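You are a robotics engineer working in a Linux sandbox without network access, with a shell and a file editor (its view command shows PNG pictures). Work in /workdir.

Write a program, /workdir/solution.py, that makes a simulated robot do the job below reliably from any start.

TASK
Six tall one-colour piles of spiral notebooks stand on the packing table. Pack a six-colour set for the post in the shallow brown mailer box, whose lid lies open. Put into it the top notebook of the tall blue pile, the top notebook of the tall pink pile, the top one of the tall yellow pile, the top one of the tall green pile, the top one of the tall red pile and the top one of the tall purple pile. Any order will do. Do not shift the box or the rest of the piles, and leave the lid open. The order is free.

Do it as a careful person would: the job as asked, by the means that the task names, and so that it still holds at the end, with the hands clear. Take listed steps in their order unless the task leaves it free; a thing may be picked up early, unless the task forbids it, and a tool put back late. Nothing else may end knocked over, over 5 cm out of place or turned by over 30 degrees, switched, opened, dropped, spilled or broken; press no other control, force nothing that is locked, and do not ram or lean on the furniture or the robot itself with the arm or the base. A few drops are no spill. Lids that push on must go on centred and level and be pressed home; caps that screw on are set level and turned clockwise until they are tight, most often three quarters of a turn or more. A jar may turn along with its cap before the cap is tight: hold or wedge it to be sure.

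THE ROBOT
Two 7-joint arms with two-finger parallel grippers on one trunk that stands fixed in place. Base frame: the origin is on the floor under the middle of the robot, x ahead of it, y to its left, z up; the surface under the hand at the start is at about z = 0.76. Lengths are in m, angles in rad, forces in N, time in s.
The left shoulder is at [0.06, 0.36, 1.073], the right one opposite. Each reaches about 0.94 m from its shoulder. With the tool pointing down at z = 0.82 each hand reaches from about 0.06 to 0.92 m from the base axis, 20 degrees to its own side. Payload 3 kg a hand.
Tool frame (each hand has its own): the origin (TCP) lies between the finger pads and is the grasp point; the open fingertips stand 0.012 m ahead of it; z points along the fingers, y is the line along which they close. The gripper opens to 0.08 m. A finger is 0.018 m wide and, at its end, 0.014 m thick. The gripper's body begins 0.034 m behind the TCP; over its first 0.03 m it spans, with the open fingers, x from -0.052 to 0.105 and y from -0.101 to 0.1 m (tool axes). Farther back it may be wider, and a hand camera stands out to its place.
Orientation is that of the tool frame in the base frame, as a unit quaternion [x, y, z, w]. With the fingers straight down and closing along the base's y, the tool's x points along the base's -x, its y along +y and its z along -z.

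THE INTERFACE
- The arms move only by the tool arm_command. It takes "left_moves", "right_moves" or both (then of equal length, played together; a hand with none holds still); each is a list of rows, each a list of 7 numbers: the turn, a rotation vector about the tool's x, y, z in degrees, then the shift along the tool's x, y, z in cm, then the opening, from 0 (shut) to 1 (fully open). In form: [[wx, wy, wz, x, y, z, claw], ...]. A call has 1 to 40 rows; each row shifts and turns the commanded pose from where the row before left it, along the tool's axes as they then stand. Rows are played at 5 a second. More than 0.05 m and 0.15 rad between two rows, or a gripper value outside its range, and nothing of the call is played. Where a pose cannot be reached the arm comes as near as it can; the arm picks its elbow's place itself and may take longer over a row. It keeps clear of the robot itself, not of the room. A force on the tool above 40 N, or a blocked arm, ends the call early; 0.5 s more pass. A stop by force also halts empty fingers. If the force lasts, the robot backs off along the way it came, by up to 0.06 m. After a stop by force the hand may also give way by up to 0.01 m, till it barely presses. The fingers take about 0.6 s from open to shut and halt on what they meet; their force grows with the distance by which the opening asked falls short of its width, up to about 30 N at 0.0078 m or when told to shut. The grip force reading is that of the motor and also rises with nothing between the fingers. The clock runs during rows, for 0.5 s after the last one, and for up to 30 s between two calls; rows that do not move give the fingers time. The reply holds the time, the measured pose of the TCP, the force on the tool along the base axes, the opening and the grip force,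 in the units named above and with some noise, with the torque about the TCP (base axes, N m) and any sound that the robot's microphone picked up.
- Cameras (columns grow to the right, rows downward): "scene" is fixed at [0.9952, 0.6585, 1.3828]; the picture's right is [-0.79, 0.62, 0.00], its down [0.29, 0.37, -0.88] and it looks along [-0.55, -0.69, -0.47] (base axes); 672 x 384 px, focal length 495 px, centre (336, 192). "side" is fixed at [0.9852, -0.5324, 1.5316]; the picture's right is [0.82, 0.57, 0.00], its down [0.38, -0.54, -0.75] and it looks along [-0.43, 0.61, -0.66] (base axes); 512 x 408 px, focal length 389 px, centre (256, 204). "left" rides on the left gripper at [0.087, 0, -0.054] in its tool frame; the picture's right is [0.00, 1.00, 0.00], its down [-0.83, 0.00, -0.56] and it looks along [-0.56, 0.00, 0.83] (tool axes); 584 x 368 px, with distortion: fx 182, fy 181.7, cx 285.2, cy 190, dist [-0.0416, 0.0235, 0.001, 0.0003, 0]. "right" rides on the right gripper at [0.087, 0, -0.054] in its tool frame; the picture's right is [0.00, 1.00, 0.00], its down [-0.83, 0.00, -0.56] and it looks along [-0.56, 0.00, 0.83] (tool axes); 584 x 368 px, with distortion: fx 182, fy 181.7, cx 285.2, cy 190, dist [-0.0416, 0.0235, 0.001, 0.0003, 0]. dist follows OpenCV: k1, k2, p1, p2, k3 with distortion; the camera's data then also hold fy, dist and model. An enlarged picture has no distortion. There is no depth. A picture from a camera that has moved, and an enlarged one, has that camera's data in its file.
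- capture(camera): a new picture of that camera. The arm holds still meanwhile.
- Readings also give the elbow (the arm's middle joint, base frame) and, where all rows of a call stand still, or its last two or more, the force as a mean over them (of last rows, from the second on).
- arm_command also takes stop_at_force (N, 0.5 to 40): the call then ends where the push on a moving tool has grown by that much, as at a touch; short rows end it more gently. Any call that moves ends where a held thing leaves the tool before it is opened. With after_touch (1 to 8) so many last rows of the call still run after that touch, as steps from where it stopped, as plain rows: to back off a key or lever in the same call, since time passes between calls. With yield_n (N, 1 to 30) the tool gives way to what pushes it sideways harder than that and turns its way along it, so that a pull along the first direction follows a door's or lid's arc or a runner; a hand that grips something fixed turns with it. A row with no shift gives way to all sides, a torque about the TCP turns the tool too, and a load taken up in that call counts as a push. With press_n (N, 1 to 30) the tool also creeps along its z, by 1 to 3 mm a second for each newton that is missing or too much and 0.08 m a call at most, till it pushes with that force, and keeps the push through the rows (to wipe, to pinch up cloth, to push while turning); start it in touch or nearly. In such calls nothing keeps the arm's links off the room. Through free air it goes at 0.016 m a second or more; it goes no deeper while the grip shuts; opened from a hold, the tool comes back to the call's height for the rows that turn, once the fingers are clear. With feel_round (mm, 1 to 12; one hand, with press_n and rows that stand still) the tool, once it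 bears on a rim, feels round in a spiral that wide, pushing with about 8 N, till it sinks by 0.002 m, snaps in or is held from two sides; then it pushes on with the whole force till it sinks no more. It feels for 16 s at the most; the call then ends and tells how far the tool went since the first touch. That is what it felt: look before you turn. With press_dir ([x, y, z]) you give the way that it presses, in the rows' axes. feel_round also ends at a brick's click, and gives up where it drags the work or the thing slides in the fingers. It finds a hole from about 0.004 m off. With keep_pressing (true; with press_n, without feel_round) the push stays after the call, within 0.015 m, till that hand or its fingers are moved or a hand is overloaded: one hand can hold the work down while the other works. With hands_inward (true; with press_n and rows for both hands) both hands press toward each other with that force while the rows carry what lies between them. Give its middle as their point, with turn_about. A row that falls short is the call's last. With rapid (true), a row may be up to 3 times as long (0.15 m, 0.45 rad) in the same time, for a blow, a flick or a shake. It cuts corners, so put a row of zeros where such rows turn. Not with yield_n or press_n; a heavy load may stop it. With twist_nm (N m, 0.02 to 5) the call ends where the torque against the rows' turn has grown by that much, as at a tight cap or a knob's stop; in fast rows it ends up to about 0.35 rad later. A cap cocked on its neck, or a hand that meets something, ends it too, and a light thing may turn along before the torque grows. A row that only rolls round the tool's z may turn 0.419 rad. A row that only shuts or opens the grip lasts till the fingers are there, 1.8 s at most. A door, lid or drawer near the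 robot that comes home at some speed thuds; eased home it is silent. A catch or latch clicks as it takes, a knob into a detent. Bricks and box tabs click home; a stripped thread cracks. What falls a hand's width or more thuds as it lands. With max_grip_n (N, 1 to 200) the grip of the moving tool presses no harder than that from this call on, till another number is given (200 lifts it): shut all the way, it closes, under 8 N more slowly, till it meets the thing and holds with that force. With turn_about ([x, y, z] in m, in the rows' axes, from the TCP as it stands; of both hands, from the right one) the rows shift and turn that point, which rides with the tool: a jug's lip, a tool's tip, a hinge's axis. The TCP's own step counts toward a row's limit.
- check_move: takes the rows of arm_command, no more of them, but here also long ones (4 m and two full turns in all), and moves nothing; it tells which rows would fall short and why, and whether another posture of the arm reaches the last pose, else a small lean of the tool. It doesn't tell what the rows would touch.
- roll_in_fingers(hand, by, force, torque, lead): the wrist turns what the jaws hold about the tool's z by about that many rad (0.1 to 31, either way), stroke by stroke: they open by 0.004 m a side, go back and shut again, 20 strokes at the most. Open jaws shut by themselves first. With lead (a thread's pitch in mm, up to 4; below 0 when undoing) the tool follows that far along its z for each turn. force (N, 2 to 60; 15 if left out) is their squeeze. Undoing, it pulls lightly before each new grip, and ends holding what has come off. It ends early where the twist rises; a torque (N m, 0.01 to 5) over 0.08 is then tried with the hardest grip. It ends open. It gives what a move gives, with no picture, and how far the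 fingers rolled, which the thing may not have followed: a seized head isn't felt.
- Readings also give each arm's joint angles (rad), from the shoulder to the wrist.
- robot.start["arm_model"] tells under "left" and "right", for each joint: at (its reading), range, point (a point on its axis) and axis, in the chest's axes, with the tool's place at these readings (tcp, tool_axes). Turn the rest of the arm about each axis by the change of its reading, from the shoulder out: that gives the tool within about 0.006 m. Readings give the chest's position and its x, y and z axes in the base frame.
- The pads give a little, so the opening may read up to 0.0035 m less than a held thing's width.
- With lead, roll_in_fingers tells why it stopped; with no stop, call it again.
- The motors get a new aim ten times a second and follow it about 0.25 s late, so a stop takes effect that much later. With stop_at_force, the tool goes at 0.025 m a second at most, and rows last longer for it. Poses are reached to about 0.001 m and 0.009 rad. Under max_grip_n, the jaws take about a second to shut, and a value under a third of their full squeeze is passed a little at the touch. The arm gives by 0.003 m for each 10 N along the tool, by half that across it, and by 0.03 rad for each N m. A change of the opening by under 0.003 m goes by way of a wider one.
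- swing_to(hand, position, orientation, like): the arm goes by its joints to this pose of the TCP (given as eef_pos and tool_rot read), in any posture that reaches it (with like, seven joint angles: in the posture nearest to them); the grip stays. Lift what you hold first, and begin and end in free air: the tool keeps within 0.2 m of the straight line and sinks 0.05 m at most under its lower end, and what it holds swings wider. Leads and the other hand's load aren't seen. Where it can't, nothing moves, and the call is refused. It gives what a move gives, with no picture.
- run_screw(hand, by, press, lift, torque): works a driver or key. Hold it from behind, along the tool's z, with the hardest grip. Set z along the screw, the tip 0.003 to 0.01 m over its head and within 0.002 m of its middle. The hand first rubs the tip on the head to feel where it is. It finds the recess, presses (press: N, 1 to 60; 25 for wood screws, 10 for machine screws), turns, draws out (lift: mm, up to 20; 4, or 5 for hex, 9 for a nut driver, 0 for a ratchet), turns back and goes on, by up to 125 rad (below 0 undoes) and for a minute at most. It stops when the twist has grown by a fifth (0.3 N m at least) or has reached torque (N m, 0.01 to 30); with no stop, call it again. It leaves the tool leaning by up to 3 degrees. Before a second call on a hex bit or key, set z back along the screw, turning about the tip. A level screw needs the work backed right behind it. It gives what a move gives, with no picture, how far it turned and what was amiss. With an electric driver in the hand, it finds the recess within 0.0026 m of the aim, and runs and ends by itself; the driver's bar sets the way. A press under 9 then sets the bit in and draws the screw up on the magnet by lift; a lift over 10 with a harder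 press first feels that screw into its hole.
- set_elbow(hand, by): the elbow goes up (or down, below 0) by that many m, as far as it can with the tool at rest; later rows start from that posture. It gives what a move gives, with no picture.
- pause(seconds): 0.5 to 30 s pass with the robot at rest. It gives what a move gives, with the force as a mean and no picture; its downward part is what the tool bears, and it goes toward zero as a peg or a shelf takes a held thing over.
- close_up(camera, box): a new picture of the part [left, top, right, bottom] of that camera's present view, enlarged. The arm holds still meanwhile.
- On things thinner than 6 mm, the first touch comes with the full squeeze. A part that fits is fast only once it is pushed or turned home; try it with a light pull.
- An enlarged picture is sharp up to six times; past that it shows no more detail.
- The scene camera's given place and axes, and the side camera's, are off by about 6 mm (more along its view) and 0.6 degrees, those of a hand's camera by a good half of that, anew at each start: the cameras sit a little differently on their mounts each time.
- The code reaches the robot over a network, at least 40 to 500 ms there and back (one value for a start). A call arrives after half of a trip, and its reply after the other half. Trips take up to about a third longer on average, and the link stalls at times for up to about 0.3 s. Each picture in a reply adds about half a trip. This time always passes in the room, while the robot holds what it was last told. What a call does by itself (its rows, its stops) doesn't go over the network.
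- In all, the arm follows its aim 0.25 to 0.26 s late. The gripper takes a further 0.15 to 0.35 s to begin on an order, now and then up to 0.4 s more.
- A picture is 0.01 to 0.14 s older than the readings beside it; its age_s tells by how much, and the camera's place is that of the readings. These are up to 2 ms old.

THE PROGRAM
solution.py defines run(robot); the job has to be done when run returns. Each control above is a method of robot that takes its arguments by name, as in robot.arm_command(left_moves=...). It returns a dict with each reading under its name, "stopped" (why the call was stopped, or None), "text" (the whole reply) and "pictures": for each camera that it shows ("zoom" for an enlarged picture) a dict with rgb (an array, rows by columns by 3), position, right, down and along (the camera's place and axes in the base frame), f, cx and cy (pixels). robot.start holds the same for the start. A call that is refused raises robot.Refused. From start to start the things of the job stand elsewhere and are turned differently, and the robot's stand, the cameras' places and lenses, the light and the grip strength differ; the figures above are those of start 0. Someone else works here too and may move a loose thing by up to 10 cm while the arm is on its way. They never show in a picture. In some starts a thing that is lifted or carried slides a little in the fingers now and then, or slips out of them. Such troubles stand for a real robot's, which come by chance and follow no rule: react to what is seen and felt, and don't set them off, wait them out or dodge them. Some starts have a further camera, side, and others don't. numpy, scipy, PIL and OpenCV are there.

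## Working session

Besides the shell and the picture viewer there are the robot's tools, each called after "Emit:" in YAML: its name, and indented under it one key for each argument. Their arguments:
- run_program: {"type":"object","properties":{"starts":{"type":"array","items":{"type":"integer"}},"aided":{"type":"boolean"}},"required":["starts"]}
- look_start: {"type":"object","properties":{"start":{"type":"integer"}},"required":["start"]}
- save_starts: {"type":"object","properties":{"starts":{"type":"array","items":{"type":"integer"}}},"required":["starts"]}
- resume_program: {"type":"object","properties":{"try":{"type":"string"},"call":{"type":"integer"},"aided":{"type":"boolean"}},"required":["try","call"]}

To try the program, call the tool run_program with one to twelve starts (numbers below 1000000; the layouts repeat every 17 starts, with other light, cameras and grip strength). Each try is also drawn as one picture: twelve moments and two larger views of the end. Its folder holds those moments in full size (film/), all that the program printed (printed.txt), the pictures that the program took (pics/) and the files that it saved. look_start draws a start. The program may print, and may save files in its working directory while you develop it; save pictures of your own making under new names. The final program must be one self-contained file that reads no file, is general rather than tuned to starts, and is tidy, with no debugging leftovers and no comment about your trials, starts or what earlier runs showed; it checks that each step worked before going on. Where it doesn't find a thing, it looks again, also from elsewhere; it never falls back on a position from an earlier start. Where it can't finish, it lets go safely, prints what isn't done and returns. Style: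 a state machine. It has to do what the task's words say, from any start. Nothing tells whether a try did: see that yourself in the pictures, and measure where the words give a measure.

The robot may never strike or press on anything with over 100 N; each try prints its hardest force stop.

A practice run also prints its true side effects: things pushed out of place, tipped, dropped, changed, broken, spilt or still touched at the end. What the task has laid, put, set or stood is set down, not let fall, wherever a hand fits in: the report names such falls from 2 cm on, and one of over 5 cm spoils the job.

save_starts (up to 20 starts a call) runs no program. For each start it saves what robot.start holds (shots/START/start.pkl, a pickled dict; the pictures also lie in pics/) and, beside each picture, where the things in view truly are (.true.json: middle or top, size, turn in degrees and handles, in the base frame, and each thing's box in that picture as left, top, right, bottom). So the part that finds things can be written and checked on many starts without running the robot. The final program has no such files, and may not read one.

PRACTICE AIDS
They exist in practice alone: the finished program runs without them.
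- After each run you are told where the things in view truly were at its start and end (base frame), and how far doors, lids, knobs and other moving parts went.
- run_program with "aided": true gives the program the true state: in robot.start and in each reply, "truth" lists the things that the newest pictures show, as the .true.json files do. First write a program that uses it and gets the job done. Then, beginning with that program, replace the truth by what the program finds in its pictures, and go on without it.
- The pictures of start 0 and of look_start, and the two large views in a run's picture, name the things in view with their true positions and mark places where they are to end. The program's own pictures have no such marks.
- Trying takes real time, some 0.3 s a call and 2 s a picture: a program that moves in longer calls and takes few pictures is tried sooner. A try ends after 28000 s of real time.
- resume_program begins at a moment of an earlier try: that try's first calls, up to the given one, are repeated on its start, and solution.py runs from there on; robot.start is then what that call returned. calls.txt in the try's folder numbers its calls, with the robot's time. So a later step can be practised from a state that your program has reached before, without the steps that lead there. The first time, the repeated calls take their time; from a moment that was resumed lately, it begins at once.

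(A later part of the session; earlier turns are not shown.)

```bash
cd /workdir && ls && wc -l src/*.py && cat build.sh && cat src/10_geometry.py src/20_camera.py
```

```text
__pycache__
an1.py
build.sh
cond.py
dev.py
devwrap.py
drops.py
ed.py
exp
kin1.py
last.sh
mock.py
mont.py
pics
pr.sh
runs
scene.py
shots
showrec.py
solution.py
src
src_v1
start0
summ.py
t1.py
t10.py
t11.py
t12.py
t13.py
t2.py
t3.py
t4.py
t5.py
t6.py
t7.py
t8.py
t9.py
v
xb.sh
   95 src/10_geometry.py
  107 src/20_camera.py
  132 src/30_books.py
  102 src/40_box.py
  207 src/50_arm.py
  127 src/60_ways.py
  147 src/65_scene.py
  372 src/70_job.py
 1289 total
# sh build.sh [dev|drops]
if [ "$1" = dev ]; then cat src/*.py devwrap.py > solution.py; elif [ "$1" = drops ]; then cat src/*.py devwrap.py drops.py > solution.py; else cat src/*.py | grep -v '^ *NOTE(' > solution.py; fi
python3 -m py_compile solution.py
import copy
import itertools
from typing import NamedTuple

import cv2
import numpy as np
from scipy.optimize import least_squares
from scipy.spatial.transform import Rotation

TABLE = 0.76
UP = np.array([0.0, 0.0, 1.0])
HANDS = ("left", "right")
QUARTERS, EIGHTHS = np.radians(np.arange(0, 360, 90)), np.radians(np.arange(0, 360, 45))


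def unit(v):
    return np.asarray(v, float) / np.linalg.norm(v)


def level(angle):
    """The horizontal unit vector with this heading."""
    return np.array([np.cos(angle), np.sin(angle), 0.0])


def turn(rotvec):
    return cv2.Rodrigues(np.asarray(rotvec, float))[0]


def turn_of(matrix):
    return Rotation.from_matrix(matrix).as_rotvec()


def pitched(heading, pitch, side):
    """Tool axes with the fingers along the heading, pitched down, one over the other.

    side is +1 with the hand camera on the left of the heading and -1 on its right.
    """
    z = level(heading) * np.cos(pitch) - UP * np.sin(pitch)
    x = side * level(heading + np.pi / 2)
    return np.column_stack([x, np.cross(z, x), z])


class Kinematics:
    """One arm's joints; every method works on a whole batch of postures at once."""

    def __init__(self, model, chest_position, chest_axes):
        chest = np.array(chest_axes).T
        self.zero = np.array(model["at"])
        self.low, self.high = np.array(model["range"]).T
        self.points = np.array(model["point"] + [model["tcp"]]) @ chest.T + chest_position
        self.axes = np.array([unit(a) for a in model["axis"]]) @ chest.T
        self.tool = chest @ np.array(model["tool_axes"]).T
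        self.cross = np.array([np.cross(np.eye(3), a) for a in self.axes])
        self.shoulder = self.points[0]

    def forward(self, q):
        """The joints' points with the TCP last, the joints' axes and the tool's axes."""
        change = np.atleast_2d(q) - self.zero
        frame = np.tile(np.eye(3), (len(change), 1, 1))
        points, axes = [np.tile(self.points[0], (len(change), 1))], []
        for j, k in enumerate(self.cross):
            axes.append(frame @ self.axes[j])
            angle = change[:, j, None, None]
            frame = frame @ (np.eye(3) + np.sin(angle) * k + (1 - np.cos(angle)) * (k @ k))
            points.append(points[-1] + frame @ (self.points[j + 1] - self.points[j]))
        return np.stack(points, 1), np.stack(axes, 1), frame @ self.tool

    @staticmethod
    def jacobian(points, axes):
        """Rows: shift of the TCP, then its turn as the shift at the end of a 0.3 m lever."""
        shift = np.cross(axes, points[:, 7:] - points[:, :7])
        return np.concatenate([shift, 0.3 * axes], 2).transpose(0, 2, 1)

    def solve(self, q, position, axes, rounds):
        """From each posture, the nearest one that has this tool pose, and whether it does."""
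        q = np.array(q, float, ndmin=2)
        for _ in range(rounds + 1):
            points, joint_axes, tool = self.forward(q)
            miss = np.hstack([position - points[:, 7], 0.3 * turn_of(axes @ tool.transpose(0, 2, 1))])
            size = np.linalg.norm(miss, axis=1)
            if size.max() < 2e-4:
                break
            jac = self.jacobian(points, joint_axes)
            normal = jac @ jac.transpose(0, 2, 1) + (1e-5 + 0.3 * size**2)[:, None, None] * np.eye(6)
            step = jac.transpose(0, 2, 1) @ np.linalg.solve(normal, miss[..., None])
            q = np.clip(q + step[..., 0], self.low, self.high)
        return q, size < 1.5e-3

    def postures(self, position, axes):
        """A spread of the postures that have this tool pose."""
        seeds = np.random.default_rng(0).uniform(self.low, self.high, (160, 7))
        seeds[:, :3] *= 0.5
        q, reached = self.solve(seeds, position, axes, 50)
        q = q[reached]
        return q[np.unique(np.round(q / 0.15), axis=0, return_index=True)[1]]


LENS = np.array([0.087, 0.0, -0.054])
LENS_AXES = np.array([[0.0, 1.0, 0.0], [-0.827, 0.0, -0.5622], [-0.5622, 0.0, 0.827]]).T


class View:
    """A picture with its camera. mount is the camera's error, a turn and a shift in its own axes."""

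    def __init__(self, picture, mount, jaws=0.08):
        self.jaws = jaws
        self.rgb = np.ascontiguousarray(picture["rgb"])
        self.size = np.array(self.rgb.shape[1::-1])
        self.focal = np.array([picture["f"], picture.get("fy", picture["f"])])
        self.centre = np.array([picture["cx"], picture["cy"]]) - 0.5
        self.dist = np.array(picture.get("dist", np.zeros(5)), float)
        axes = np.column_stack([picture[name] for name in ("right", "down", "along")])
        self.given = np.array(picture["position"]), Rotation.from_matrix(axes).as_matrix()
        self.remount(mount)

    def remount(self, mount):
        position, axes = self.given
        self.eye, self.axes = position + axes @ mount[3:], axes @ turn(mount[:3])

    def without(self, block):
        """A copy of this view with a block on the table blacked out."""
        middle, heading, half, top = block
        corners = np.array(list(itertools.product(*[(-h - 0.008, h + 0.008) for h in half], (TABLE, top))))
        pixels = self.project(corners @ turn(heading * UP).T + (*middle[:2], 0))[0]
        view = copy.deepcopy(self)
        cv2.fillConvexPoly(view.rgb, cv2.convexHull(pixels.astype(np.int32)), 0)
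        return view

    def project(self, points):
        """The pixels of these points, and which of them lie in the picture."""
        local = (points - self.eye) @ self.axes
        depth = np.maximum(local[..., 2], 0.01)
        x, y = local[..., 0] / depth, local[..., 1] / depth
        k1, k2, p1, p2, k3 = self.dist
        r2 = np.minimum(x * x + y * y, 6.0)
        gain = 1 + r2 * (k1 + r2 * (k2 + r2 * k3)) + 2 * (p1 * y + p2 * x)
        u = (x * gain + p2 * r2) * self.focal[0] + self.centre[0]
        v = (y * gain + p1 * r2) * self.focal[1] + self.centre[1]
        seen = (depth > 0.01) & (u > 2) & (v > 2) & (u < self.size[0] - 3) & (v < self.size[1] - 3)
        if self.jaws is not None:
            seen &= ~self.behind_fingers(x, y)
        return np.stack([u, v], -1), seen

    def behind_fingers(self, x, y):
        across = abs(x) - 5.0 * self.jaws
        return (y > 0.78) | ((y > 0.3) & (across > 0.6 * y - 0.38) & (across > -0.1) & (across < 1.4 * y - 0.18))

    def local_rays(self, pixels):
        flat = (np.array(pixels, float, ndmin=2) - self.centre) / self.focal
        rounds = (cv2.TERM_CRITERIA_COUNT, 20, 0)
        flat = cv2.undistortPointsIter(flat[:, None], np.eye(3), self.dist, None, None, rounds)[:, 0]
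        rays = np.column_stack([flat, np.ones(len(flat))])
        return rays / np.linalg.norm(rays, axis=1, keepdims=True)

    def sample(self, image, points):
        """What an image of this view's size holds at a table of points, and which are in view."""
        pixels, seen = self.project(points)
        return cv2.remap(image, pixels.astype(np.float32), None, cv2.INTER_LINEAR), seen


def plan_grid(middle, half, cell):
    """A level square of points round the middle: rows run along x, columns along y."""
    steps = np.arange(-half, half + cell / 2, cell)
    return middle + np.stack(np.meshgrid(steps, steps, [0.0], indexing="ij"), -1)[:, :, 0]


def find_mount(views, middle, half=0.21, cell=0.0005):
    """The hand camera's error that makes the rays to the same spots meet; None if unsure."""
    sift = cv2.SIFT_create(2500, contrastThreshold=0.015, enable_precise_upscale=True)
    grid = plan_grid(middle, half, cell)
    spots = []
    for view in views:
        plan, seen = view.sample(cv2.cvtColor(view.rgb, cv2.COLOR_RGB2GRAY), grid)
        keys, marks = sift.detectAndCompute(plan, cv2.erode(seen.astype(np.uint8), np.ones((15, 15))))
        if len(keys) > 20:
            points = grid[0, 0] + cell * np.array([(key.pt[1], key.pt[0], 0) for key in keys])
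            rays = (points - view.eye) @ view.axes
            spots.append((view, rays / np.linalg.norm(rays, axis=1, keepdims=True), marks))

    def skew(a, rays_a, b, rays_b):
        rays_a, rays_b, base = rays_a @ a.axes.T, rays_b @ b.axes.T, b.eye - a.eye
        normal_a, normal_b = np.cross(base, rays_a), np.cross(base, rays_b)
        return a.focal[0] * (normal_a * rays_b).sum(1) / np.sqrt((normal_a**2 + normal_b**2).sum(1))

    pairs = []
    for (a, rays_a, marks_a), (b, rays_b, marks_b) in itertools.combinations(spots, 2):
        matches = cv2.BFMatcher().knnMatch(marks_a, marks_b, k=2)
        index = np.array([(m.queryIdx, m.trainIdx) for m, n in matches if m.distance < 0.8 * n.distance])
        if len(index):
            rays_a, rays_b = rays_a[index[:, 0]], rays_b[index[:, 1]]
            keep = (abs(skew(a, rays_a, b, rays_b)) < 25) & (np.linalg.norm(rays_a - rays_b, axis=1) > 0.02)
            pairs.append((a, rays_a[keep], b, rays_b[keep]))

    def misses(mount):
        for view in views:
            view.remount(mount)
        return np.concatenate([skew(*pair) for pair in pairs] + [mount * [60, 60, 60, 120, 120, 120]])

    mount = np.zeros(6)
    for scale in (4.0, 1.0, 0.3):
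        mount = least_squares(misses, mount, loss="cauchy", f_scale=scale, x_scale=0.003).x
    return mount if (abs(misses(mount)) < 0.4).sum() > 60 else None
```

```bash
cd /workdir && cat src/30_books.py src/40_box.py
```

```text
BOOK_LENGTH, BOOK_WIDTH, BOOK_THICKNESS = 0.125, 0.082, 0.008
COVER_WIDTH, COIL_RADIUS = 0.0726, 0.006
HUES = {"blue": (192, 220), "pink": (313, 346), "yellow": (42, 68),
        "green": (125, 160), "red": (347, 370), "purple": (265, 311)}


def tint(view, colour):
    """For each pixel, from 0 to 1, how surely it has this cover's colour."""
    hue, saturation, value = cv2.split(cv2.cvtColor(view.rgb.astype(np.float32) / 255, cv2.COLOR_RGB2HSV))
    low, high = HUES[colour]
    pale = 0.5 if colour == "yellow" else 0.3
    sure = np.clip((saturation - pale) / 0.18, 0, 1) * np.clip((value - 0.12) / 0.1, 0, 1)
    return cv2.GaussianBlur(sure * ((hue - low) % 360 < high - low), (0, 0), 0.7)


def climb(score, start, spread, rounds=14, crowd=200):
    """A random search for the peak of a score that takes a whole batch of guesses."""
    rng = np.random.default_rng(0)
    best, scatter = np.array(start, float), np.diag(np.square(spread))
    for _ in range(rounds):
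        steps = rng.multivariate_normal(0 * best, scatter, crowd)
        good = steps[np.argsort(-score(best + steps))[: crowd // 10]]
        best, scatter = best + good.mean(0), 0.25 * scatter + 0.75 * good.T @ good / len(good)
    return best, float(score(best[None])[0])


def placed(points, poses):
    """Points of a thing at each of its poses: x, y, z, heading and, if given, pitch and roll."""
    angles = np.zeros((len(poses), 3))
    angles[:, : poses.shape[1] - 3] = poses[:, 3:]
    return poses[:, None, :3] + points @ Rotation.from_euler("ZYX", angles).as_matrix().transpose(0, 2, 1)


def cover_outline(out):
    """Points this far outside the cover's near end, its two sides and its far end."""
    run, one = np.linspace(-0.94, 0.94, 12), np.ones(12)
    x, y = BOOK_LENGTH / 2, COVER_WIDTH / 2
    sides = [(-(x + out) * one, y * run), (x * run, (y + out) * one),
             (x * run, -(y + out) * one), ((x + out) * one, y * run)]
    return np.vstack([np.column_stack([a, b, 0 * one]) for a, b in sides])


def cover_score(views, colour, margins):
    """Scores cover poses by the colour inside the outline and its lack just outside."""
    tints = [tint(view, colour) for view in views]
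    edge = np.where(cover_outline(0)[:, 0] < -0.04, 3.0, 1.0)
    edge /= edge.sum() * len(margins)
    points = np.vstack([cover_outline(sign * m) for sign in (-1, 1) for m in margins] + [cover_outline(-0.018)])
    weights = np.concatenate([sign * edge for sign in (1, -1) for _ in margins] + [np.full(48, 0.7 / 48)])

    def score(poses):
        world = placed(points, poses)
        total, count = 0, 0
        for view, image in zip(views, tints):
            values, seen = view.sample(image, world)
            total = total + ((2 * values - 1) * seen) @ weights
            count = count + seen @ abs(weights)
        return total / np.maximum(count, 1.8 * abs(weights).sum())

    return score


def cover_guesses(views, colour, heights):
    """Level cover poses at these heights on the rays to the largest patches of this colour."""
    guesses = []
    for view in views:
        _, _, stats, middles = cv2.connectedComponentsWithStats(
            cv2.erode((tint(view, colour) > 0.5).astype(np.uint8), np.ones((3, 3))))
        for blob in np.argsort(-stats[1:, 4])[:6] + 1:
            ray = view.axes @ view.local_rays(middles[blob])[0]
            if stats[blob, 4] > 25 and ray[2] < -0.2:
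                guesses += [(*(view.eye + ray * (z - view.eye[2]) / ray[2]), heading)
                            for z in heights for heading in (-0.8, 0, 0.8, 1.57)]
    return np.array(guesses).reshape(-1, 4)


def best_cover(score, guesses, spread, rounds, crowd):
    """The highest peak of the score near the three best guesses that lie apart."""
    found = [(None, 0.0)]
    if len(guesses):
        guesses = guesses[np.argsort(-score(guesses))]
    while len(guesses) and len(found) < 4:
        found.append(climb(score, np.pad(guesses[0], (0, len(spread) - 4)), spread, rounds, crowd))
        guesses = guesses[np.linalg.norm(guesses[:, :3] - guesses[0, :3], axis=1) > 0.04]
    return max(found, key=lambda f: f[1])


def find_pile(views, colour):
    """The pose of the top cover of the tall pile of this colour, and its score."""
    low, high = TABLE + 0.09, TABLE + 0.27
    fit = cover_score(views, colour, (0.003, 0.008))
    return best_cover(lambda poses: fit(poses) - 20 * abs(poses[:, 2] - np.clip(poses[:, 2], low, high)),
                      cover_guesses(views, colour, np.arange(low, high, 0.008)), (0.012, 0.012, 0.012, 0.25), 9, 150)


def find_stray(views, earlier, colour, middle):
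    """The pose of a cover near the middle where the earlier views do not show its colour, and its score."""
    now, before = (cover_score(some, colour, (0.003, 0.008)) for some in (views, earlier))

    def score(poses):
        far = np.linalg.norm(poses[:, :2] - middle[:2], axis=1) - 0.25
        gain = now(poses) - np.maximum(before(poses) + 0.25, 0)
        return gain - np.maximum(far, 0) - 20 * np.maximum(TABLE - poses[:, 2], 0)

    guesses = cover_guesses(views, colour, TABLE + np.arange(0.008, 0.2, 0.01))
    return best_cover(score, guesses, (0.012, 0.012, 0.012, 0.4, 0.3, 0.3), 20, 400)


def fit_cover(views, colour, pose):
    """The exact pose, with pitch and roll, of a cover that lies about there, and its score."""
    start = np.pad(pose, (0, 6 - len(pose)))

    def score(margins):
        fit = cover_score(views, colour, margins)
        return lambda poses: fit(poses) - 3 * ((poses - start)[:, 4:] ** 2).sum(1)

    pose, _ = climb(score((0.002, 0.005, 0.01)), start, (0.01, 0.008, 0.008, 0.1, 0.003, 0.003), 10, 400)
    return climb(score((0.0005, 0.0015, 0.003)), pose, (0.002, 0.002, 0.002, 0.02, 0.02, 0.03), 20)


def end_for_end(cover):
    """The same cover with the opposite heading."""
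    return cover * (1, 1, 1, 1, -1, -1) + (0, 0, 0, np.pi, 0, 0)


def coil_stripes(views, cover):
    """How striped the cover's right edge is, as the turns of a coil make it."""
    strip = np.stack(np.meshgrid(np.arange(-0.05, 0.05, 0.0005), -COVER_WIDTH / 2 + np.arange(-0.008, 0.003, 0.001), 0.0), -1)
    points = placed(strip.reshape(-1, 3), cover[None]).reshape(len(strip), -1, 3)
    return sum(abs(np.diff(view.sample(np.log(view.rgb + np.float32(25)), points)[0], axis=1)).mean() for view in views)


BOX_HALF = np.array([0.13, 0.09])
BOX_WALL = 0.003
FLOOR, RIM = TABLE + BOX_WALL, TABLE + 0.064
LID_RISE = 0.045


def edge_field(rgb, blur):
    """Each pixel's edge, as a vector with twice its normal's angle and a length below one."""
    light = np.log(cv2.GaussianBlur(rgb.astype(np.float32), (0, 0), blur) + 25)
    mixed = cv2.transform(light, np.array([[0.33, 0.33, 0.33], [2.0, -2.0, 0.0], [0.5, 0.5, -1.0]]))
    du, dv = (cv2.Scharr(mixed, cv2.CV_32F, *order, scale=blur / 32) for order in ((1, 0), (0, 1)))
    field = np.dstack([(du * du - dv * dv).sum(2), (2 * du * dv).sum(2)])
    strength = np.sqrt(np.linalg.norm(field, axis=2, keepdims=True))
    return field / (strength * (strength + 0.04) + 1e-9)


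def box_edges():
    """Points on the edges of box and lid, their directions, and the side they show to."""
    x, y = BOX_HALF
    lines = []
    for s in (1, -1):
        lines += [((-x, s * y, RIM), (x, s * y, RIM), (0, 0, 1)),
                  ((s * x, -y, RIM), (s * x, y, RIM), (0, 0, 1)),
                  ((-x, s * y, TABLE), (x, s * y, TABLE), (0, s, -0.1)),
                  ((-x, s * y, TABLE), (-x, s * y, RIM), (0, s, -0.1)),
                  ((x, s * y, TABLE), (x, s * y, RIM), (0.7, 0.7 * s, 0)),
                  ((-x, s * y, RIM), (-2.5 * x, s * y, RIM + 0.75 * LID_RISE), (0, 0, 1))]
    lines.append(((x, -y, TABLE), (x, y, TABLE), (1, 0, -0.1)))
    rows = []
    for a, b, side in np.array(lines):
        count = round(np.linalg.norm(b - a) / 0.016)
        rows += [(a + (b - a) * (k + 0.5) / count, unit(b - a), side) for k in range(count)]
    return np.array(rows).transpose(1, 0, 2)


def box_score(views, reach):
    """Scores box poses (x, y, heading away from the lid) by the edges within reach pixels."""
    fields = [cv2.GaussianBlur(edge_field(view.rgb, 0.8), (0, 0), reach) for view in views]
    points, directions, sides = box_edges()

    def score(poses):
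        poses = np.insert(poses, 2, 0.0, axis=1)
        world, ahead = placed(points, poses), placed(points + 0.002 * directions, poses)
        facing = placed(points + sides, poses) - world
        total, count = 0, 0
        for view, field in zip(views, fields):
            values, seen = view.sample(field, world)
            seen &= (facing * (view.eye - world)).sum(2) > 0
            du, dv = np.moveaxis(view.project(ahead)[0] - view.project(world)[0], 2, 0)
            along = (values[..., 0] * (dv * dv - du * du) - values[..., 1] * 2 * du * dv) / (du * du + dv * dv + 1e-9)
            total, count = total + (along * seen).sum(1), count + seen.sum(1)
        return total / (count + 10 * len(views))

    return score


def rim_guesses(views, middle, half):
    """Box poses near the middle whose rim would lie on edges in a plan at the rim's height."""
    cell = 0.004
    grid = plan_grid(np.array([*middle, RIM]), half + 0.16, cell)
    field = np.zeros((*grid.shape[:2], 2), np.float32)
    for view in views:
        plan, seen = view.sample(cv2.GaussianBlur(view.rgb, (0, 0), 0.7), grid)
        field += edge_field(plan, 1.0) * cv2.erode(seen.astype(np.uint8), np.ones((5, 5)))[..., None]
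    centre = (len(grid) - 1) / 2
    long, short = np.round(BOX_HALF / cell).astype(int)
    near = (np.linalg.norm(grid[..., :2] - middle, axis=2) < half).astype(np.uint8)
    found = []
    for heading in np.radians(np.arange(0, 180, 2.0)):
        spin = cv2.getRotationMatrix2D((centre, centre), -np.degrees(heading), 1.0)
        along = field @ np.float32([np.cos(2 * heading), -np.sin(2 * heading)])
        along = cv2.warpAffine(along, spin, along.shape)
        walls, ends = cv2.blur(along, (1, 2 * long + 1)), cv2.blur(-along, (2 * short + 1, 1))
        parts = [np.roll(walls, s * short, 1) for s in (1, -1)] + [np.roll(ends, s * long, 0) for s in (1, -1)]
        _, value, _, peak = cv2.minMaxLoc(np.sqrt(np.maximum(parts, 0.01)).sum(0), near)
        column, row = cv2.invertAffineTransform(spin) @ (*peak, 1)
        found.append((value, *(grid[0, 0, :2] + cell * np.array([row, column])), heading))
    found = np.array(sorted(found, reverse=True))[:, 1:]
    return np.vstack([found, found + (0, 0, np.pi)])


def fit_box(views, pose):
    """The exact pose of a box that stands about there, and its score."""
    pose, _ = climb(box_score(views, 2.5), pose, (0.006, 0.006, 0.03), 5, 80)
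    return climb(box_score(views, 0.6), pose, (0.0015, 0.0015, 0.008), 7, 60)


def find_box(views, middle, half, last=None):
    """The best box pose near the middle and its score; with last, one that is headed like it."""
    guesses = rim_guesses(views, middle, half)
    found = []
    if last is not None:
        guesses[:, 2] = last[2] + (guesses[:, 2] - last[2] + np.pi) % (2 * np.pi) - np.pi
        guesses = guesses[abs(guesses[:, 2] - last[2]) < 0.8]
        found.append(fit_box(views, last))
    guesses = guesses[np.argsort(-box_score(views, 2.0)(guesses))]
    while len(guesses) and len(found) < 3:
        found.append(fit_box(views, guesses[0]))
        guesses = guesses[np.linalg.norm((guesses - guesses[0]) * (1, 1, 0.1), axis=1) > 0.02]
    return max(found, key=lambda f: f[1])
```

```bash
cd /workdir && cat src/50_arm.py src/60_ways.py
```

```text
OPEN = 0.08
HAND_BALLS = np.array([(0, y, -0.048, 0.014) for y in np.linspace(-0.088, 0.088, 9)]
                      + [(0, y, -0.08, 0.034) for y in np.linspace(-0.07, 0.07, 4)]
                      + [(-0.035, 0, -0.062, 0.02), (0.091, 0, -0.063, 0.02)])
ARM_RADII = np.array([0.09, 0.08, 0.08, 0.065, 0.06, 0.06, 0.065, 0.06])
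CALIBRATION_VIEWS = [(-0.4, 38, -10, (-0.12, -0.1, 0.2)), (-0.6, 65, 50, (0.03, -0.13, 0.26)),
                     (0.5, 45, 20, (-0.21, -0.03, 0.28))]


class Setback(Exception):
    """A step did not work out."""


def along(way, step, swivel):
    """Closely spaced poses that lead from the way's first pose through all its others."""
    poses = []
    for (here, axes), (there, goal) in zip(way, way[1:]):
        rotvec = turn_of(axes.T @ goal)
        count = int(max(np.linalg.norm(there - here) / step, np.linalg.norm(rotvec) / swivel) * 0.9999) + 1
        poses += [(here + (there - here) * k, axes @ turn(rotvec * k)) for k in np.arange(1, count + 1) / count]
    return poses


def shifted(pose, by):
    return pose[0] + by, pose[1]


def look_pose(eye, target, heading):
    """The tool pose whose camera looks from eye at target, the picture's foot toward the heading."""
    along = unit(np.subtract(target, eye))
    right = unit(np.cross(level(heading), along))
    axes = np.column_stack([right, np.cross(along, right), along]) @ LENS_AXES.T
    return eye - axes @ LENS, axes


def arm_balls(points, axes, tool):
    """Centres of the balls that fill an arm from its elbow to its flange, for each posture."""
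    elbow, wrist, tcp, z = points[:, 3], points[:, 4], points[:, 7], tool[:, :, 2]
    return np.stack([elbow, (2 * elbow + wrist) / 3, (elbow + 2 * wrist) / 3, wrist, wrist + 0.06 * axes[:, 5],
                     wrist - 0.06 * axes[:, 5], tcp - 0.21 * z, tcp - 0.13 * z], 1)


def hand_balls(way, balls=HAND_BALLS):
    """Centres and radii of the balls that fill the hand at all poses of a way."""
    return np.vstack([position + balls[:, :3] @ axes.T for position, axes in way]), np.tile(balls[:, 3], len(way))


def clearance(centres, radii, blocks):
    """The least gap between each set of balls and the blocks (middle, heading, half sizes, top)."""
    gaps = []
    for middle, heading, half, top in blocks:
        offset = centres[..., :2] - middle[:2]
        outside = np.stack([abs(offset @ level(heading)[:2]) - half[0],
                            abs(offset @ level(heading + np.pi / 2)[:2]) - half[1], centres[..., 2] - top], -1)
        distance = np.linalg.norm(np.maximum(outside, 0), axis=-1) + np.minimum(outside.max(-1), 0)
        gaps.append((distance - radii).min(-1))
    return np.min(gaps, 0)


class Arm:
    """One arm with its gripper and camera. aim is the pose that it was last told to take."""

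    def __init__(self, robot, name):
        self.robot, self.name, self.reply = robot, name, robot.start
        self.outward = 1 if name == "left" else -1
        self.kin = Kinematics(robot.start["arm_model"][name], robot.start["chest position"], robot.start["chest axes"])
        self.aim, self.opening = self.pose(), OPEN
        self.mount, self.parked, self.lost_at = np.zeros(6), False, None

    def read(self, key):
        return np.array(self.reply[f"{self.name}_{key}"])

    def pose(self):
        return self.read("eef_pos"), Rotation.from_quat(self.read("tool_rot")).as_matrix()

    def holding(self):
        return self.opening == 0 and 0.004 < self.read("grip_width") < 0.016

    def check_hold(self):
        if not self.holding():
            raise Setback("the notebook slipped out")

    def body(self):
        """Points that fill the whole arm as it stands."""
        points, axes, tool = self.kin.forward(self.read("joint angles"))
        shoulder = self.kin.shoulder
        return np.vstack([arm_balls(points, axes, tool)[0], points[0, 7] - 0.04 * tool[0, :, 2],
                          (shoulder + points[0, 3]) / 2, shoulder, shoulder - 0.15 * UP, shoulder - 0.3 * UP])

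    def drawn_in(self, pose):
        """The pose, shifted toward the shoulder as far as the arm needs to reach it with ease."""
        reach = pose[0] - 0.21 * pose[1][:, 2] - self.kin.shoulder
        out = reach * (1, 1, 0)
        return shifted(pose, -unit(out) * max(0, np.linalg.norm(out) - np.sqrt(0.71**2 - reach[2] ** 2)))

    def mirrored(self, eye, target, heading):
        """This arm's pose for a view that is given for the left one."""
        mirror = np.array([1, self.outward, 1])
        return look_pose(eye * mirror, target * mirror, heading * self.outward)

    def calibration_poses(self, middle):
        """Poses that show the middle from many sides and in many parts of the picture."""
        poses = []
        for side in (1, -1):
            for heading, pitch, roll, spot in CALIBRATION_VIEWS[::side]:
                axes = pitched(side * heading, np.radians(pitch), side) @ turn(-side * np.radians(roll) * UP)
                offset = axes @ (LENS + LENS_AXES @ np.multiply(spot, (side, 1, 1)))
                poses.append(self.drawn_in((middle - offset, axes)))
        return poses

    def move(self, poses, width=None, **options):
        """Takes these poses, a row each, while the jaws go to the width; tells whether nothing stopped it."""
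        widths = np.linspace(self.opening, self.opening if width is None else width, len(poses) + 1)[1:]
        rows = [[*np.degrees(turn_of(a[1].T @ b[1])), *(100 * (b[0] - a[0]) @ a[1]), min(w / OPEN, 1)]
                for a, b, w in zip([self.aim] + poses, poses, widths)]
        self.aim, self.opening = poses[-1], widths[-1]
        for first in range(0, len(rows), 40):
            moves = {f"{self.name}_moves": np.array(rows[first:first + 40], float).tolist()}
            self.reply = self.robot.arm_command(**moves, **options)
            if self.reply["stopped"]:
                self.aim = self.pose()
                return False
        return True

    def follow(self, way, step=0.025, swivel=0.1, **options):
        if not self.move(along([self.aim] + way, step, swivel), **options):
            raise Setback(self.reply["stopped"])

    def feel(self, way, force, step=0.005):
        """Follows the way slowly till the hand meets something, and tells whether it did."""
        return not self.move(along([self.aim] + way, step, 0.03), stop_at_force=force)

    def grip(self, width, rows=1):
        self.move([self.aim] * rows, width)

    def withdraw(self, height):
        """Backs the fingers out from under whatever lies on them and rises to this height."""
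        position, axes = self.aim
        self.lost_at = position + 0.06 * axes[:, 2]
        if self.opening < OPEN and self.read("grip_width") > 0.016:
            self.grip(OPEN, 5)
        if position[2] < height - 0.01:
            if not self.holding():
                self.feel([shifted(self.aim, axes[:, 2] * (-0.04, -0.04, 0))], 3)
            self.feel([self.drawn_in(shifted(self.aim, (height - position[2]) * UP))], 15)
        if not self.holding():
            self.grip(OPEN)

    def swing(self, pose, postures):
        quaternion = Rotation.from_matrix(pose[1]).as_quat()
        for posture in postures[:10]:
            try:
                self.reply = self.robot.swing_to(hand=self.name, position=pose[0].tolist(),
                                                 orientation=quaternion.tolist(), like=posture.tolist())
            except self.robot.Refused:
                continue
            self.aim, self.parked = pose, False
            if self.reply["stopped"]:
                self.aim = self.pose()
                raise Setback(self.reply["stopped"])
            return
        raise Setback(f"the {self.name} arm cannot get there")

    def rate(self, way, blocks, other):
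        """The postures from which the arm can follow this way, best first, and their costs."""
        q = first = self.kin.postures(*way[0])
        cost = np.zeros(len(q))
        for pose in way[:1] + along(way, 0.04, 0.2):
            if not len(q):
                break
            q, reached = self.kin.solve(q, *pose, 6)
            points, axes, tool = self.kin.forward(q)
            balls = arm_balls(points, axes, tool)
            ease = np.linalg.svd(self.kin.jacobian(points, axes), compute_uv=False)[:, -1]
            play = np.minimum(q - self.kin.low, self.kin.high - q).min(1)
            room = clearance(balls, ARM_RADII, blocks)
            apart = np.linalg.norm(balls[:, :, None] - other, axis=-1).min((1, 2)) - 0.18
            good = reached & (room > 0.005) & (apart > 0) & (points[:, 3, 2] > self.kin.shoulder[2])
            strain = (0.1 / (ease + 0.003) + 0.25 / (play + 0.05) + 60 * np.maximum(0.2 - play, 0)
                      + 0.05 / (abs(room) + 0.005) + 0.05 / (abs(apart) + 0.01))
            q, first, cost = q[good], first[good], np.maximum(cost, strain)[good]
        cost = cost + 0.3 * np.linalg.norm(first - self.read("joint angles"), axis=1)
        return first[np.argsort(cost)], np.sort(cost)

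    def swing_room(self, posture, blocks):
        """The least gap to the blocks that arm, hand and load leave on a swing to this posture."""
        points, axes, tool = self.kin.forward(np.linspace(self.read("joint angles"), posture, 20))
        balls = np.vstack([HAND_BALLS, (0, 0, 0.085 if self.holding() else -0.02, 0.055)])
        centres = points[:, 7:] + balls[:, :3] @ tool.transpose(0, 2, 1)
        return min(clearance(centres, balls[:, 3], blocks).min(),
                   clearance(arm_balls(points, axes, tool), ARM_RADII, blocks).min())

    def look(self, middle=None, half=0.0):
        """A view from the hand; enlarged to a level square round the middle, if that is given."""
        self.reply = self.robot.pause(seconds=0.5)
        if not half:
            picture = self.robot.capture(camera=self.name)["pictures"][self.name]
        else:
            whole = View(self.robot.start["pictures"][self.name], self.mount, OPEN)
            whole.eye, whole.axes = self.aim[0] + self.aim[1] @ LENS, self.aim[1] @ LENS_AXES
            pixels = whole.project(middle + half * np.array([level(a) for a in np.arange(0, 6.2, 0.4)]))[0]
            low = np.clip(pixels.min(0), 0, whole.size - 40)
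            high = np.clip(pixels.max(0), low + 40, whole.size)
            picture = self.robot.close_up(camera=self.name, box=[int(v) for v in (*low, *high)])["pictures"]["zoom"]
        return View(picture, self.mount, float(self.read("grip_width")))


PAD_HEEL, PAD_TIP = -0.005, 0.012
HOOK_PITCH, PINCH_PITCH, ROLL_PITCH = np.radians([48, 30, 104])
CRADLE, LOOSE_CRADLE = 0.058, 0.066
LAYER = 0.0105
TILTED = np.radians(17)


def propping(foot, heading, side, slope, pitch, length, opening=OPEN):
    """The tool pose whose lower pad props a notebook with its heel, this length up from the foot."""
    heel = foot + length * (UP * np.sin(slope) - level(heading) * np.cos(slope))
    axes = pitched(heading, pitch, side)
    return heel + side * axes[:, 1] * (opening / 2 - 0.0005) - axes[:, 2] * PAD_HEEL, axes


class Hold(NamedTuple):
    """How a notebook sits in the fingers, and how it is laid from there."""

    span: float  # its size along the fingers
    length: float  # from its foot to the pads' heel
    twist: float  # between its long side and the fingers
    dangle: float  # how far its cover may hang below the foot
    pitch: float  # of the fingers as the foot lands
    opening: float  # of the jaws while it is let down
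    slope: float  # of the notebook once they have opened
    skid: float  # how far the foot slides meanwhile
    gap: float  # between the foot and the wall in the end


class Hook:
    """Poses to hook a notebook's overhanging end, raise it, pinch it and lift it off."""

    hold = Hold(span=BOOK_LENGTH, length=BOOK_LENGTH - 0.0055, twist=0, dangle=0, pitch=np.radians(57),
                opening=OPEN, slope=np.radians(36), skid=0.01, gap=0.003)

    def __init__(self, cover, side):
        self.side = side
        ahead = level(cover[3])
        end = placed(np.array([[-BOOK_LENGTH / 2, 0, -BOOK_THICKNESS]]), cover[None])[0, 0]

        def hooked(degrees, pitch):
            return propping(end + BOOK_LENGTH * ahead, cover[3], side, np.radians(degrees), pitch, BOOK_LENGTH - 0.007)

        below, raised = shifted(hooked(0, HOOK_PITCH), -0.005 * UP), hooked(13, PINCH_PITCH)
        self.looks = [shifted(below, 0.1 * UP + 0.01 * ahead), shifted(below, 0.025 * UP - 0.04 * ahead)]
        self.reach = [shifted(below, 0.008 * UP - 0.03 * ahead), shifted(below, -0.024 * ahead), below]
        self.tilt = [hooked(4, HOOK_PITCH), raised]
        self.lift = [shifted(raised, 0.03 * UP), (raised[0] + 0.14 * UP - 0.1 * ahead, below[1])]
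        self.back = (self.reach + self.tilt)[::-1]
        self.way = [shifted(below, 0.16 * UP - 0.06 * ahead)] + self.looks + self.reach + self.tilt + self.lift


class Scoop:
    """Poses to take up a notebook that lies flat on the table with its coil on the right.

    One fingertip rolls the coil, so that the opposite edge rises and the other finger gets under it.
    If the cover was underneath, it then dangles from the coil.
    """

    hold = Hold(span=BOOK_WIDTH, length=0.062, twist=np.pi / 2, dangle=0.076, pitch=np.radians(78),
                opening=0.052, slope=np.radians(60), skid=0.003, gap=0.045)

    def __init__(self, cover, side):
        self.side, heading = side, cover[3] - np.pi / 2
        ahead, axes = level(heading), pitched(heading, ROLL_PITCH, side)
        coil = np.array([*cover[:2], TABLE + COIL_RADIUS]) + (BOOK_WIDTH - COVER_WIDTH / 2 - COIL_RADIUS) * ahead
        on = coil - axes @ (0, side * (OPEN / 2 + 0.01), PAD_TIP + COIL_RADIUS), axes
        self.reach = [shifted(on, 0.007 * UP), shifted(on, -0.006 * UP)]
        self.roll = [-0.0055 * UP, 0.009 * ahead - 0.0055 * UP]
        self.narrow = 0.005 * ahead + side * axes[:, 1] * (OPEN - CRADLE) / 2
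        self.tilt = [propping(coil + 0.013 * ahead, heading, side, slope, np.pi / 2, 0.063, LOOSE_CRADLE)
                     for slope in np.radians([42, 53, 64])]
        self.lift = [shifted(self.tilt[-1], 0.27 * UP)]
        self.back = self.tilt[::-1] + [shifted(self.tilt[0], -out * ahead - 0.012 * UP) for out in (0.025, 0.04)]
        self.way = [shifted(on, 0.24 * UP)] + self.reach + self.tilt + self.lift


class Drag:
    """Poses to set the shut fingertips on a spot of a notebook and slide it along."""

    def __init__(self, spot, shift, heading, lean):
        axes = turn((0, -lean, 0)) @ pitched(heading, np.pi / 2, 1)
        on = spot - PAD_TIP * axes[:, 2], axes
        self.shift = shift
        self.reach = [shifted(on, 0.02 * UP), shifted(on, -0.015 * UP)]
        self.way = [shifted(on, 0.24 * UP), on, shifted(on, shift), shifted(on, shift + 0.24 * UP)]


class Lay:
    """Poses to stand a notebook on its foot in the box and let its held edge down.

    The notebooks lie across the box in two stacks. place is the box's end (+1 away from the lid)
    and the long wall that the stack lies against.
    """

    def __init__(self, arm, scene, grasp, place, steepest):
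        self.place, self.steepest = place, steepest
        box, hold, side = scene.box, grasp.hold, grasp.side
        heading = box[2] + place[1] * np.pi / 2
        ahead = level(heading)
        foot = np.array([*box[:2], FLOOR + scene.layers[place[0]] * LAYER]) + 0.056 * place[0] * level(box[2])
        foot += (BOX_HALF[1] - BOX_WALL - hold.gap) * ahead
        self.cover = np.array([*(foot + BOOK_THICKNESS * UP - hold.span / 2 * ahead), heading + hold.twist])

        stand = propping(foot - hold.skid * ahead, heading, side, hold.pitch, hold.pitch, hold.length, 0.009)
        self.down, self.touch = shifted(stand, -0.024 * stand[1][:, 2]), shifted(stand, 0.004 * stand[1][:, 2])
        if hold.dangle:
            # A dangling cover lands first, and an arc about its edge folds it back under the notebook.
            self.brush = shifted(stand, (hold.dangle - 0.013) * UP - 0.058 * ahead)
            self.fold = [hold.dangle * (np.sin(a) * ahead + (np.cos(a) - 1) * UP) for a in np.linspace(0.15, 0.9, 6)]
            self.down = shifted(self.brush, 0.026 * UP)
        self.over = shifted(self.down, (RIM + 0.015 - foot[2]) * UP)

        # The gripper's body has to stay over the rim, and the upper finger off the cover.
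        for pitch in np.arange(steepest, 0, -0.01):
            heel = RIM + 0.004 - 0.029 * np.sin(pitch) + (0.095 - hold.opening / 2) * np.cos(pitch)
            slope = np.arcsin(min(max(heel - foot[2], 0.031) / hold.length, 0.85))
            if pitch - slope < np.radians(69):
                break
        self.lower = [propping(foot, heading, side, a, b, hold.length, hold.opening)
                      for a, b in np.linspace((hold.slope, hold.pitch), (slope, pitch), 6)]
        self.out = (hold.length * np.cos(slope) - (PAD_TIP - PAD_HEEL) * np.cos(pitch) - hold.span - 0.005) * ahead
        self.away = [shifted(self.lower[-1], self.out + 0.06 * UP), shifted(self.over, 0.05 * UP)]
        self.hover = arm.drawn_in((np.array([*box[:2], RIM + 0.28]) + 0.04 * stand[1][:, 0] - 0.02 * ahead, stand[1]))
        self.way = [self.hover, self.over, self.down, self.touch, self.lower[0], self.lower[-1],
                    shifted(self.lower[-1], self.out)] + self.away
```

```bash
cd /workdir && cat src/65_scene.py
```

```text
def under(cover):
    """The block of the pile under this top cover, which overhangs it toward the robot."""
    return cover[:3] + 0.024 * level(cover[3]), cover[3], (0.063, 0.055), cover[2] - LAYER


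def on_table(cover):
    return placed(cover_outline(0), cover[None])[..., 2].min() < TABLE + 0.025


def stray_grasps(cover):
    if on_table(cover):
        return [Scoop(cover, side) for side in (1, -1)]
    return [Hook(end, side) for end in (cover, end_for_end(cover)) for side in (1, -1)]


class Scene:
    """What is known of the table: the piles' top covers, the box and the stacks in its two ends."""

    def __init__(self):
        self.piles, self.begun, self.box = {}, set(), None
        self.layers, self.walls = {1: 0, -1: 0}, {}

    def note_pile(self, views, colour):
        cover, score = find_pile(views, colour)
        NOTE('pile', colour, cover, score)
        if score > 0.5:
            self.piles[colour] = np.array([*cover[:3], (cover[3] + np.pi / 2) % np.pi - np.pi / 2])
        return score > 0.5

    def note_box(self, views, middle, half):
        box, score = find_box(views, middle, half)
        NOTE('box', 'survey', box, score)
        if score > 0.44:
            self.box = box
        return score > 0.44

    def box_stands(self, view):
        """Whether a view from close by shows the box's long walls where they were."""
        box, score = fit_box([view], self.box)
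        NOTE('box', 'touch', box, score)
        return score > 0.28 and abs((box - self.box) @ level(box[2] + np.pi / 2)) < 0.008

    def note_laid(self, place):
        self.layers[place[0]] += 1
        self.walls[place[0]] = place[1]

    def in_box_axes(self, points):
        return (points - (*self.box[:2], FLOOR)) @ turn(self.box[2] * UP)

    def depth_in_box(self, points):
        """How far within the box's walls each point lies, as seen from above."""
        return (BOX_HALF - abs(self.in_box_axes(points)[..., :2])).min(-1)

    def note_fallen_in(self, cover):
        points = self.in_box_axes(placed(cover_outline(-0.015), cover[None])[0])
        for end in self.layers:
            self.layers[end] = max([self.layers[end], *points[points[:, 0] * end > 0.01, 2] / LAYER])

    def box_shows(self, views, colour):
        """Whether this colour shows through the box's opening from more than one side."""
        grid = plan_grid(np.array([*self.box[:2], RIM]), 0.16, 0.002)
        inside = self.depth_in_box(grid) > 0.005
        shown = [np.multiply(*view.sample(tint(view, colour), grid))[inside] > 0.9 for view in views]
        return (np.mean(shown, 1) > 0.02).sum() > 1

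    def free_places(self):
        return [(end, wall) for end in (1, -1) for wall in (1, -1) if self.walls.get(end, wall) == wall]

    def fullness(self, place):
        """The cost of laying one more notebook at this place."""
        return np.interp(self.layers[place[0]], (2, 3, 4, 5, 7), (0, 5, 10, 40, 200))

    def is_pile(self, cover, colour):
        """Whether this cover belongs to the rest of the pile."""
        offset = cover[:3] - self.piles[colour][:3]
        return np.linalg.norm(offset) < 0.06 and offset[2] < -0.004 and np.linalg.norm(cover[4:]) < TILTED

    def row(self):
        """The row of piles and whatever stands beside them, as one generous block."""
        if not self.piles:
            return np.array([1.0, 0.0]), 0, (0.6, 1), TABLE + 0.22
        covers = np.array(list(self.piles.values()))
        return np.array([covers[:, 0].min() + 0.38, 0]), 0, (0.5, 1), covers[:, 2].max()

    def pile_blocks(self):
        """The piles, and what may stand beyond the ends of their row."""
        blocks = [under(cover) for cover in self.piles.values()]
        blocks += [(cover, cover[3], (0.063, 0.045), cover[2]) for colour, cover in self.piles.items()
                   if colour not in self.begun]
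        if self.piles:
            middle, _, half, top = self.row()
            sides = [cover[1] for cover in self.piles.values()]
            blocks += [(middle + (0, y), 0, half, top - LAYER) for y in (min(sides) - 1.06, max(sides) + 1.045)]
        return blocks

    def box_blocks(self):
        """The box's four walls, its lid in two steps and the lid's flap."""
        if self.box is None:
            return []
        x, y = BOX_HALF
        parts = [((s * x, 0), (0.002, y), 0) for s in (1, -1)] + [((0, s * y), (x, 0.002), 0) for s in (1, -1)]
        parts += [((-0.2, 0), (0.07, y), 0.026), ((-0.33, 0), (0.07, y), 0.05), ((-0.42, 0), (0.04, 0.14), 0.06)]
        return [(placed(np.array([[*at, 0]]), np.insert(self.box, 2, 0)[None])[0, 0], self.box[2], half, RIM + rise)
                for at, half, rise in parts]

    def blocks(self):
        """All that an arm has to keep off, with the table and the robot's trunk."""
        return self.pile_blocks() + self.box_blocks() + [(0 * UP, 0, (9, 9), TABLE), (0 * UP, 0, (0.03, 0.03), 2)]

    def hand_room(self, way, opening, shifts=0 * UP):
        """The least gap that hand and fingers leave to the things on this way, for each shift of it."""
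        fingers = [(0, s * (opening / 2 + 0.008), z, 0.009) for s in (1, -1) for z in (0.003, -0.012, -0.027)]
        centres, radii = hand_balls(way, np.vstack([HAND_BALLS, fingers]))
        return clearance(centres + shifts[..., None, :], radii, self.pile_blocks() + self.box_blocks())

    def tightness(self, way):
        """The cost of bringing the hand this near to the row on a way into the box."""
        near, far = (clearance(*hand_balls(way), blocks) for blocks in (self.pile_blocks(), [self.row()]))
        return 600 * max(0, 0.02 - near) + 60 * max(0, 0.05 - far)

    def drags(self, cover):
        """Ways to slide a stray notebook wholly into the box or to where a hand can take it, best first."""
        lengths = np.arange(0, 0.24, 0.01)
        shifts = np.array([np.outer(lengths, level(angle)) for angle in np.radians(np.arange(0, 360, 15))])
        middles = cover[:3] + shifts
        outlines = placed(cover_outline(0.003), cover[None, :4]) + shifts[:, :, None]
        if self.depth_in_box(cover[:3]) > 0:
            rest, gain = min(cover[2], RIM - 0.036), np.minimum(self.depth_in_box(outlines).min(2), 0)
        else:
            rest = outlines[..., 2] = TABLE + BOOK_THICKNESS if on_table(cover) else cover[2]
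            room = clearance(outlines, 0, self.pile_blocks() + [(self.box, self.box[2], BOX_HALF, RIM)])
            safe = (room > min(room[0, 0], 0.008) - 0.003) & (middles[..., 0] >= min(cover[0], self.box[0] - 0.07))
            if not on_table(cover):
                safe &= clearance(middles[:, :, None] - 0.04 * UP, 0, self.blocks()) < -0.005
            fits = [self.hand_room(grasp.reach + grasp.tilt, OPEN, shifts) for grasp in stray_grasps(cover)]
            gain = np.minimum(np.max(fits, 0), 0.02 if on_table(cover) else 0.009) + np.minimum(room, 0.025)
            gain[~np.minimum.accumulate(safe, 1)] = -1
        gain, found = gain - gain[0, 0] - 0.03 * lengths, []
        sinking = shifts - np.outer(np.minimum(lengths, cover[2] - rest), UP)
        for heading, lean in itertools.product(EIGHTHS, (0, 0.3, 0.6)):
            room = np.minimum.accumulate(self.hand_room(Drag(cover[:3], 0 * UP, heading, lean).way[1:2], 0, sinking), 1)
            worth = np.where((room > 0.003) & (gain > 0.001), gain + 0.3 * np.minimum(room, 0.02) - 0.002 * lean, -1)
            if worth.max() > -1:
                found.append((-worth.max(), Drag(cover[:3], shifts.reshape(-1, 3)[worth.argmax()], heading, lean)))
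        return [drag for _, drag in sorted(found, key=lambda f: f[0])]
```

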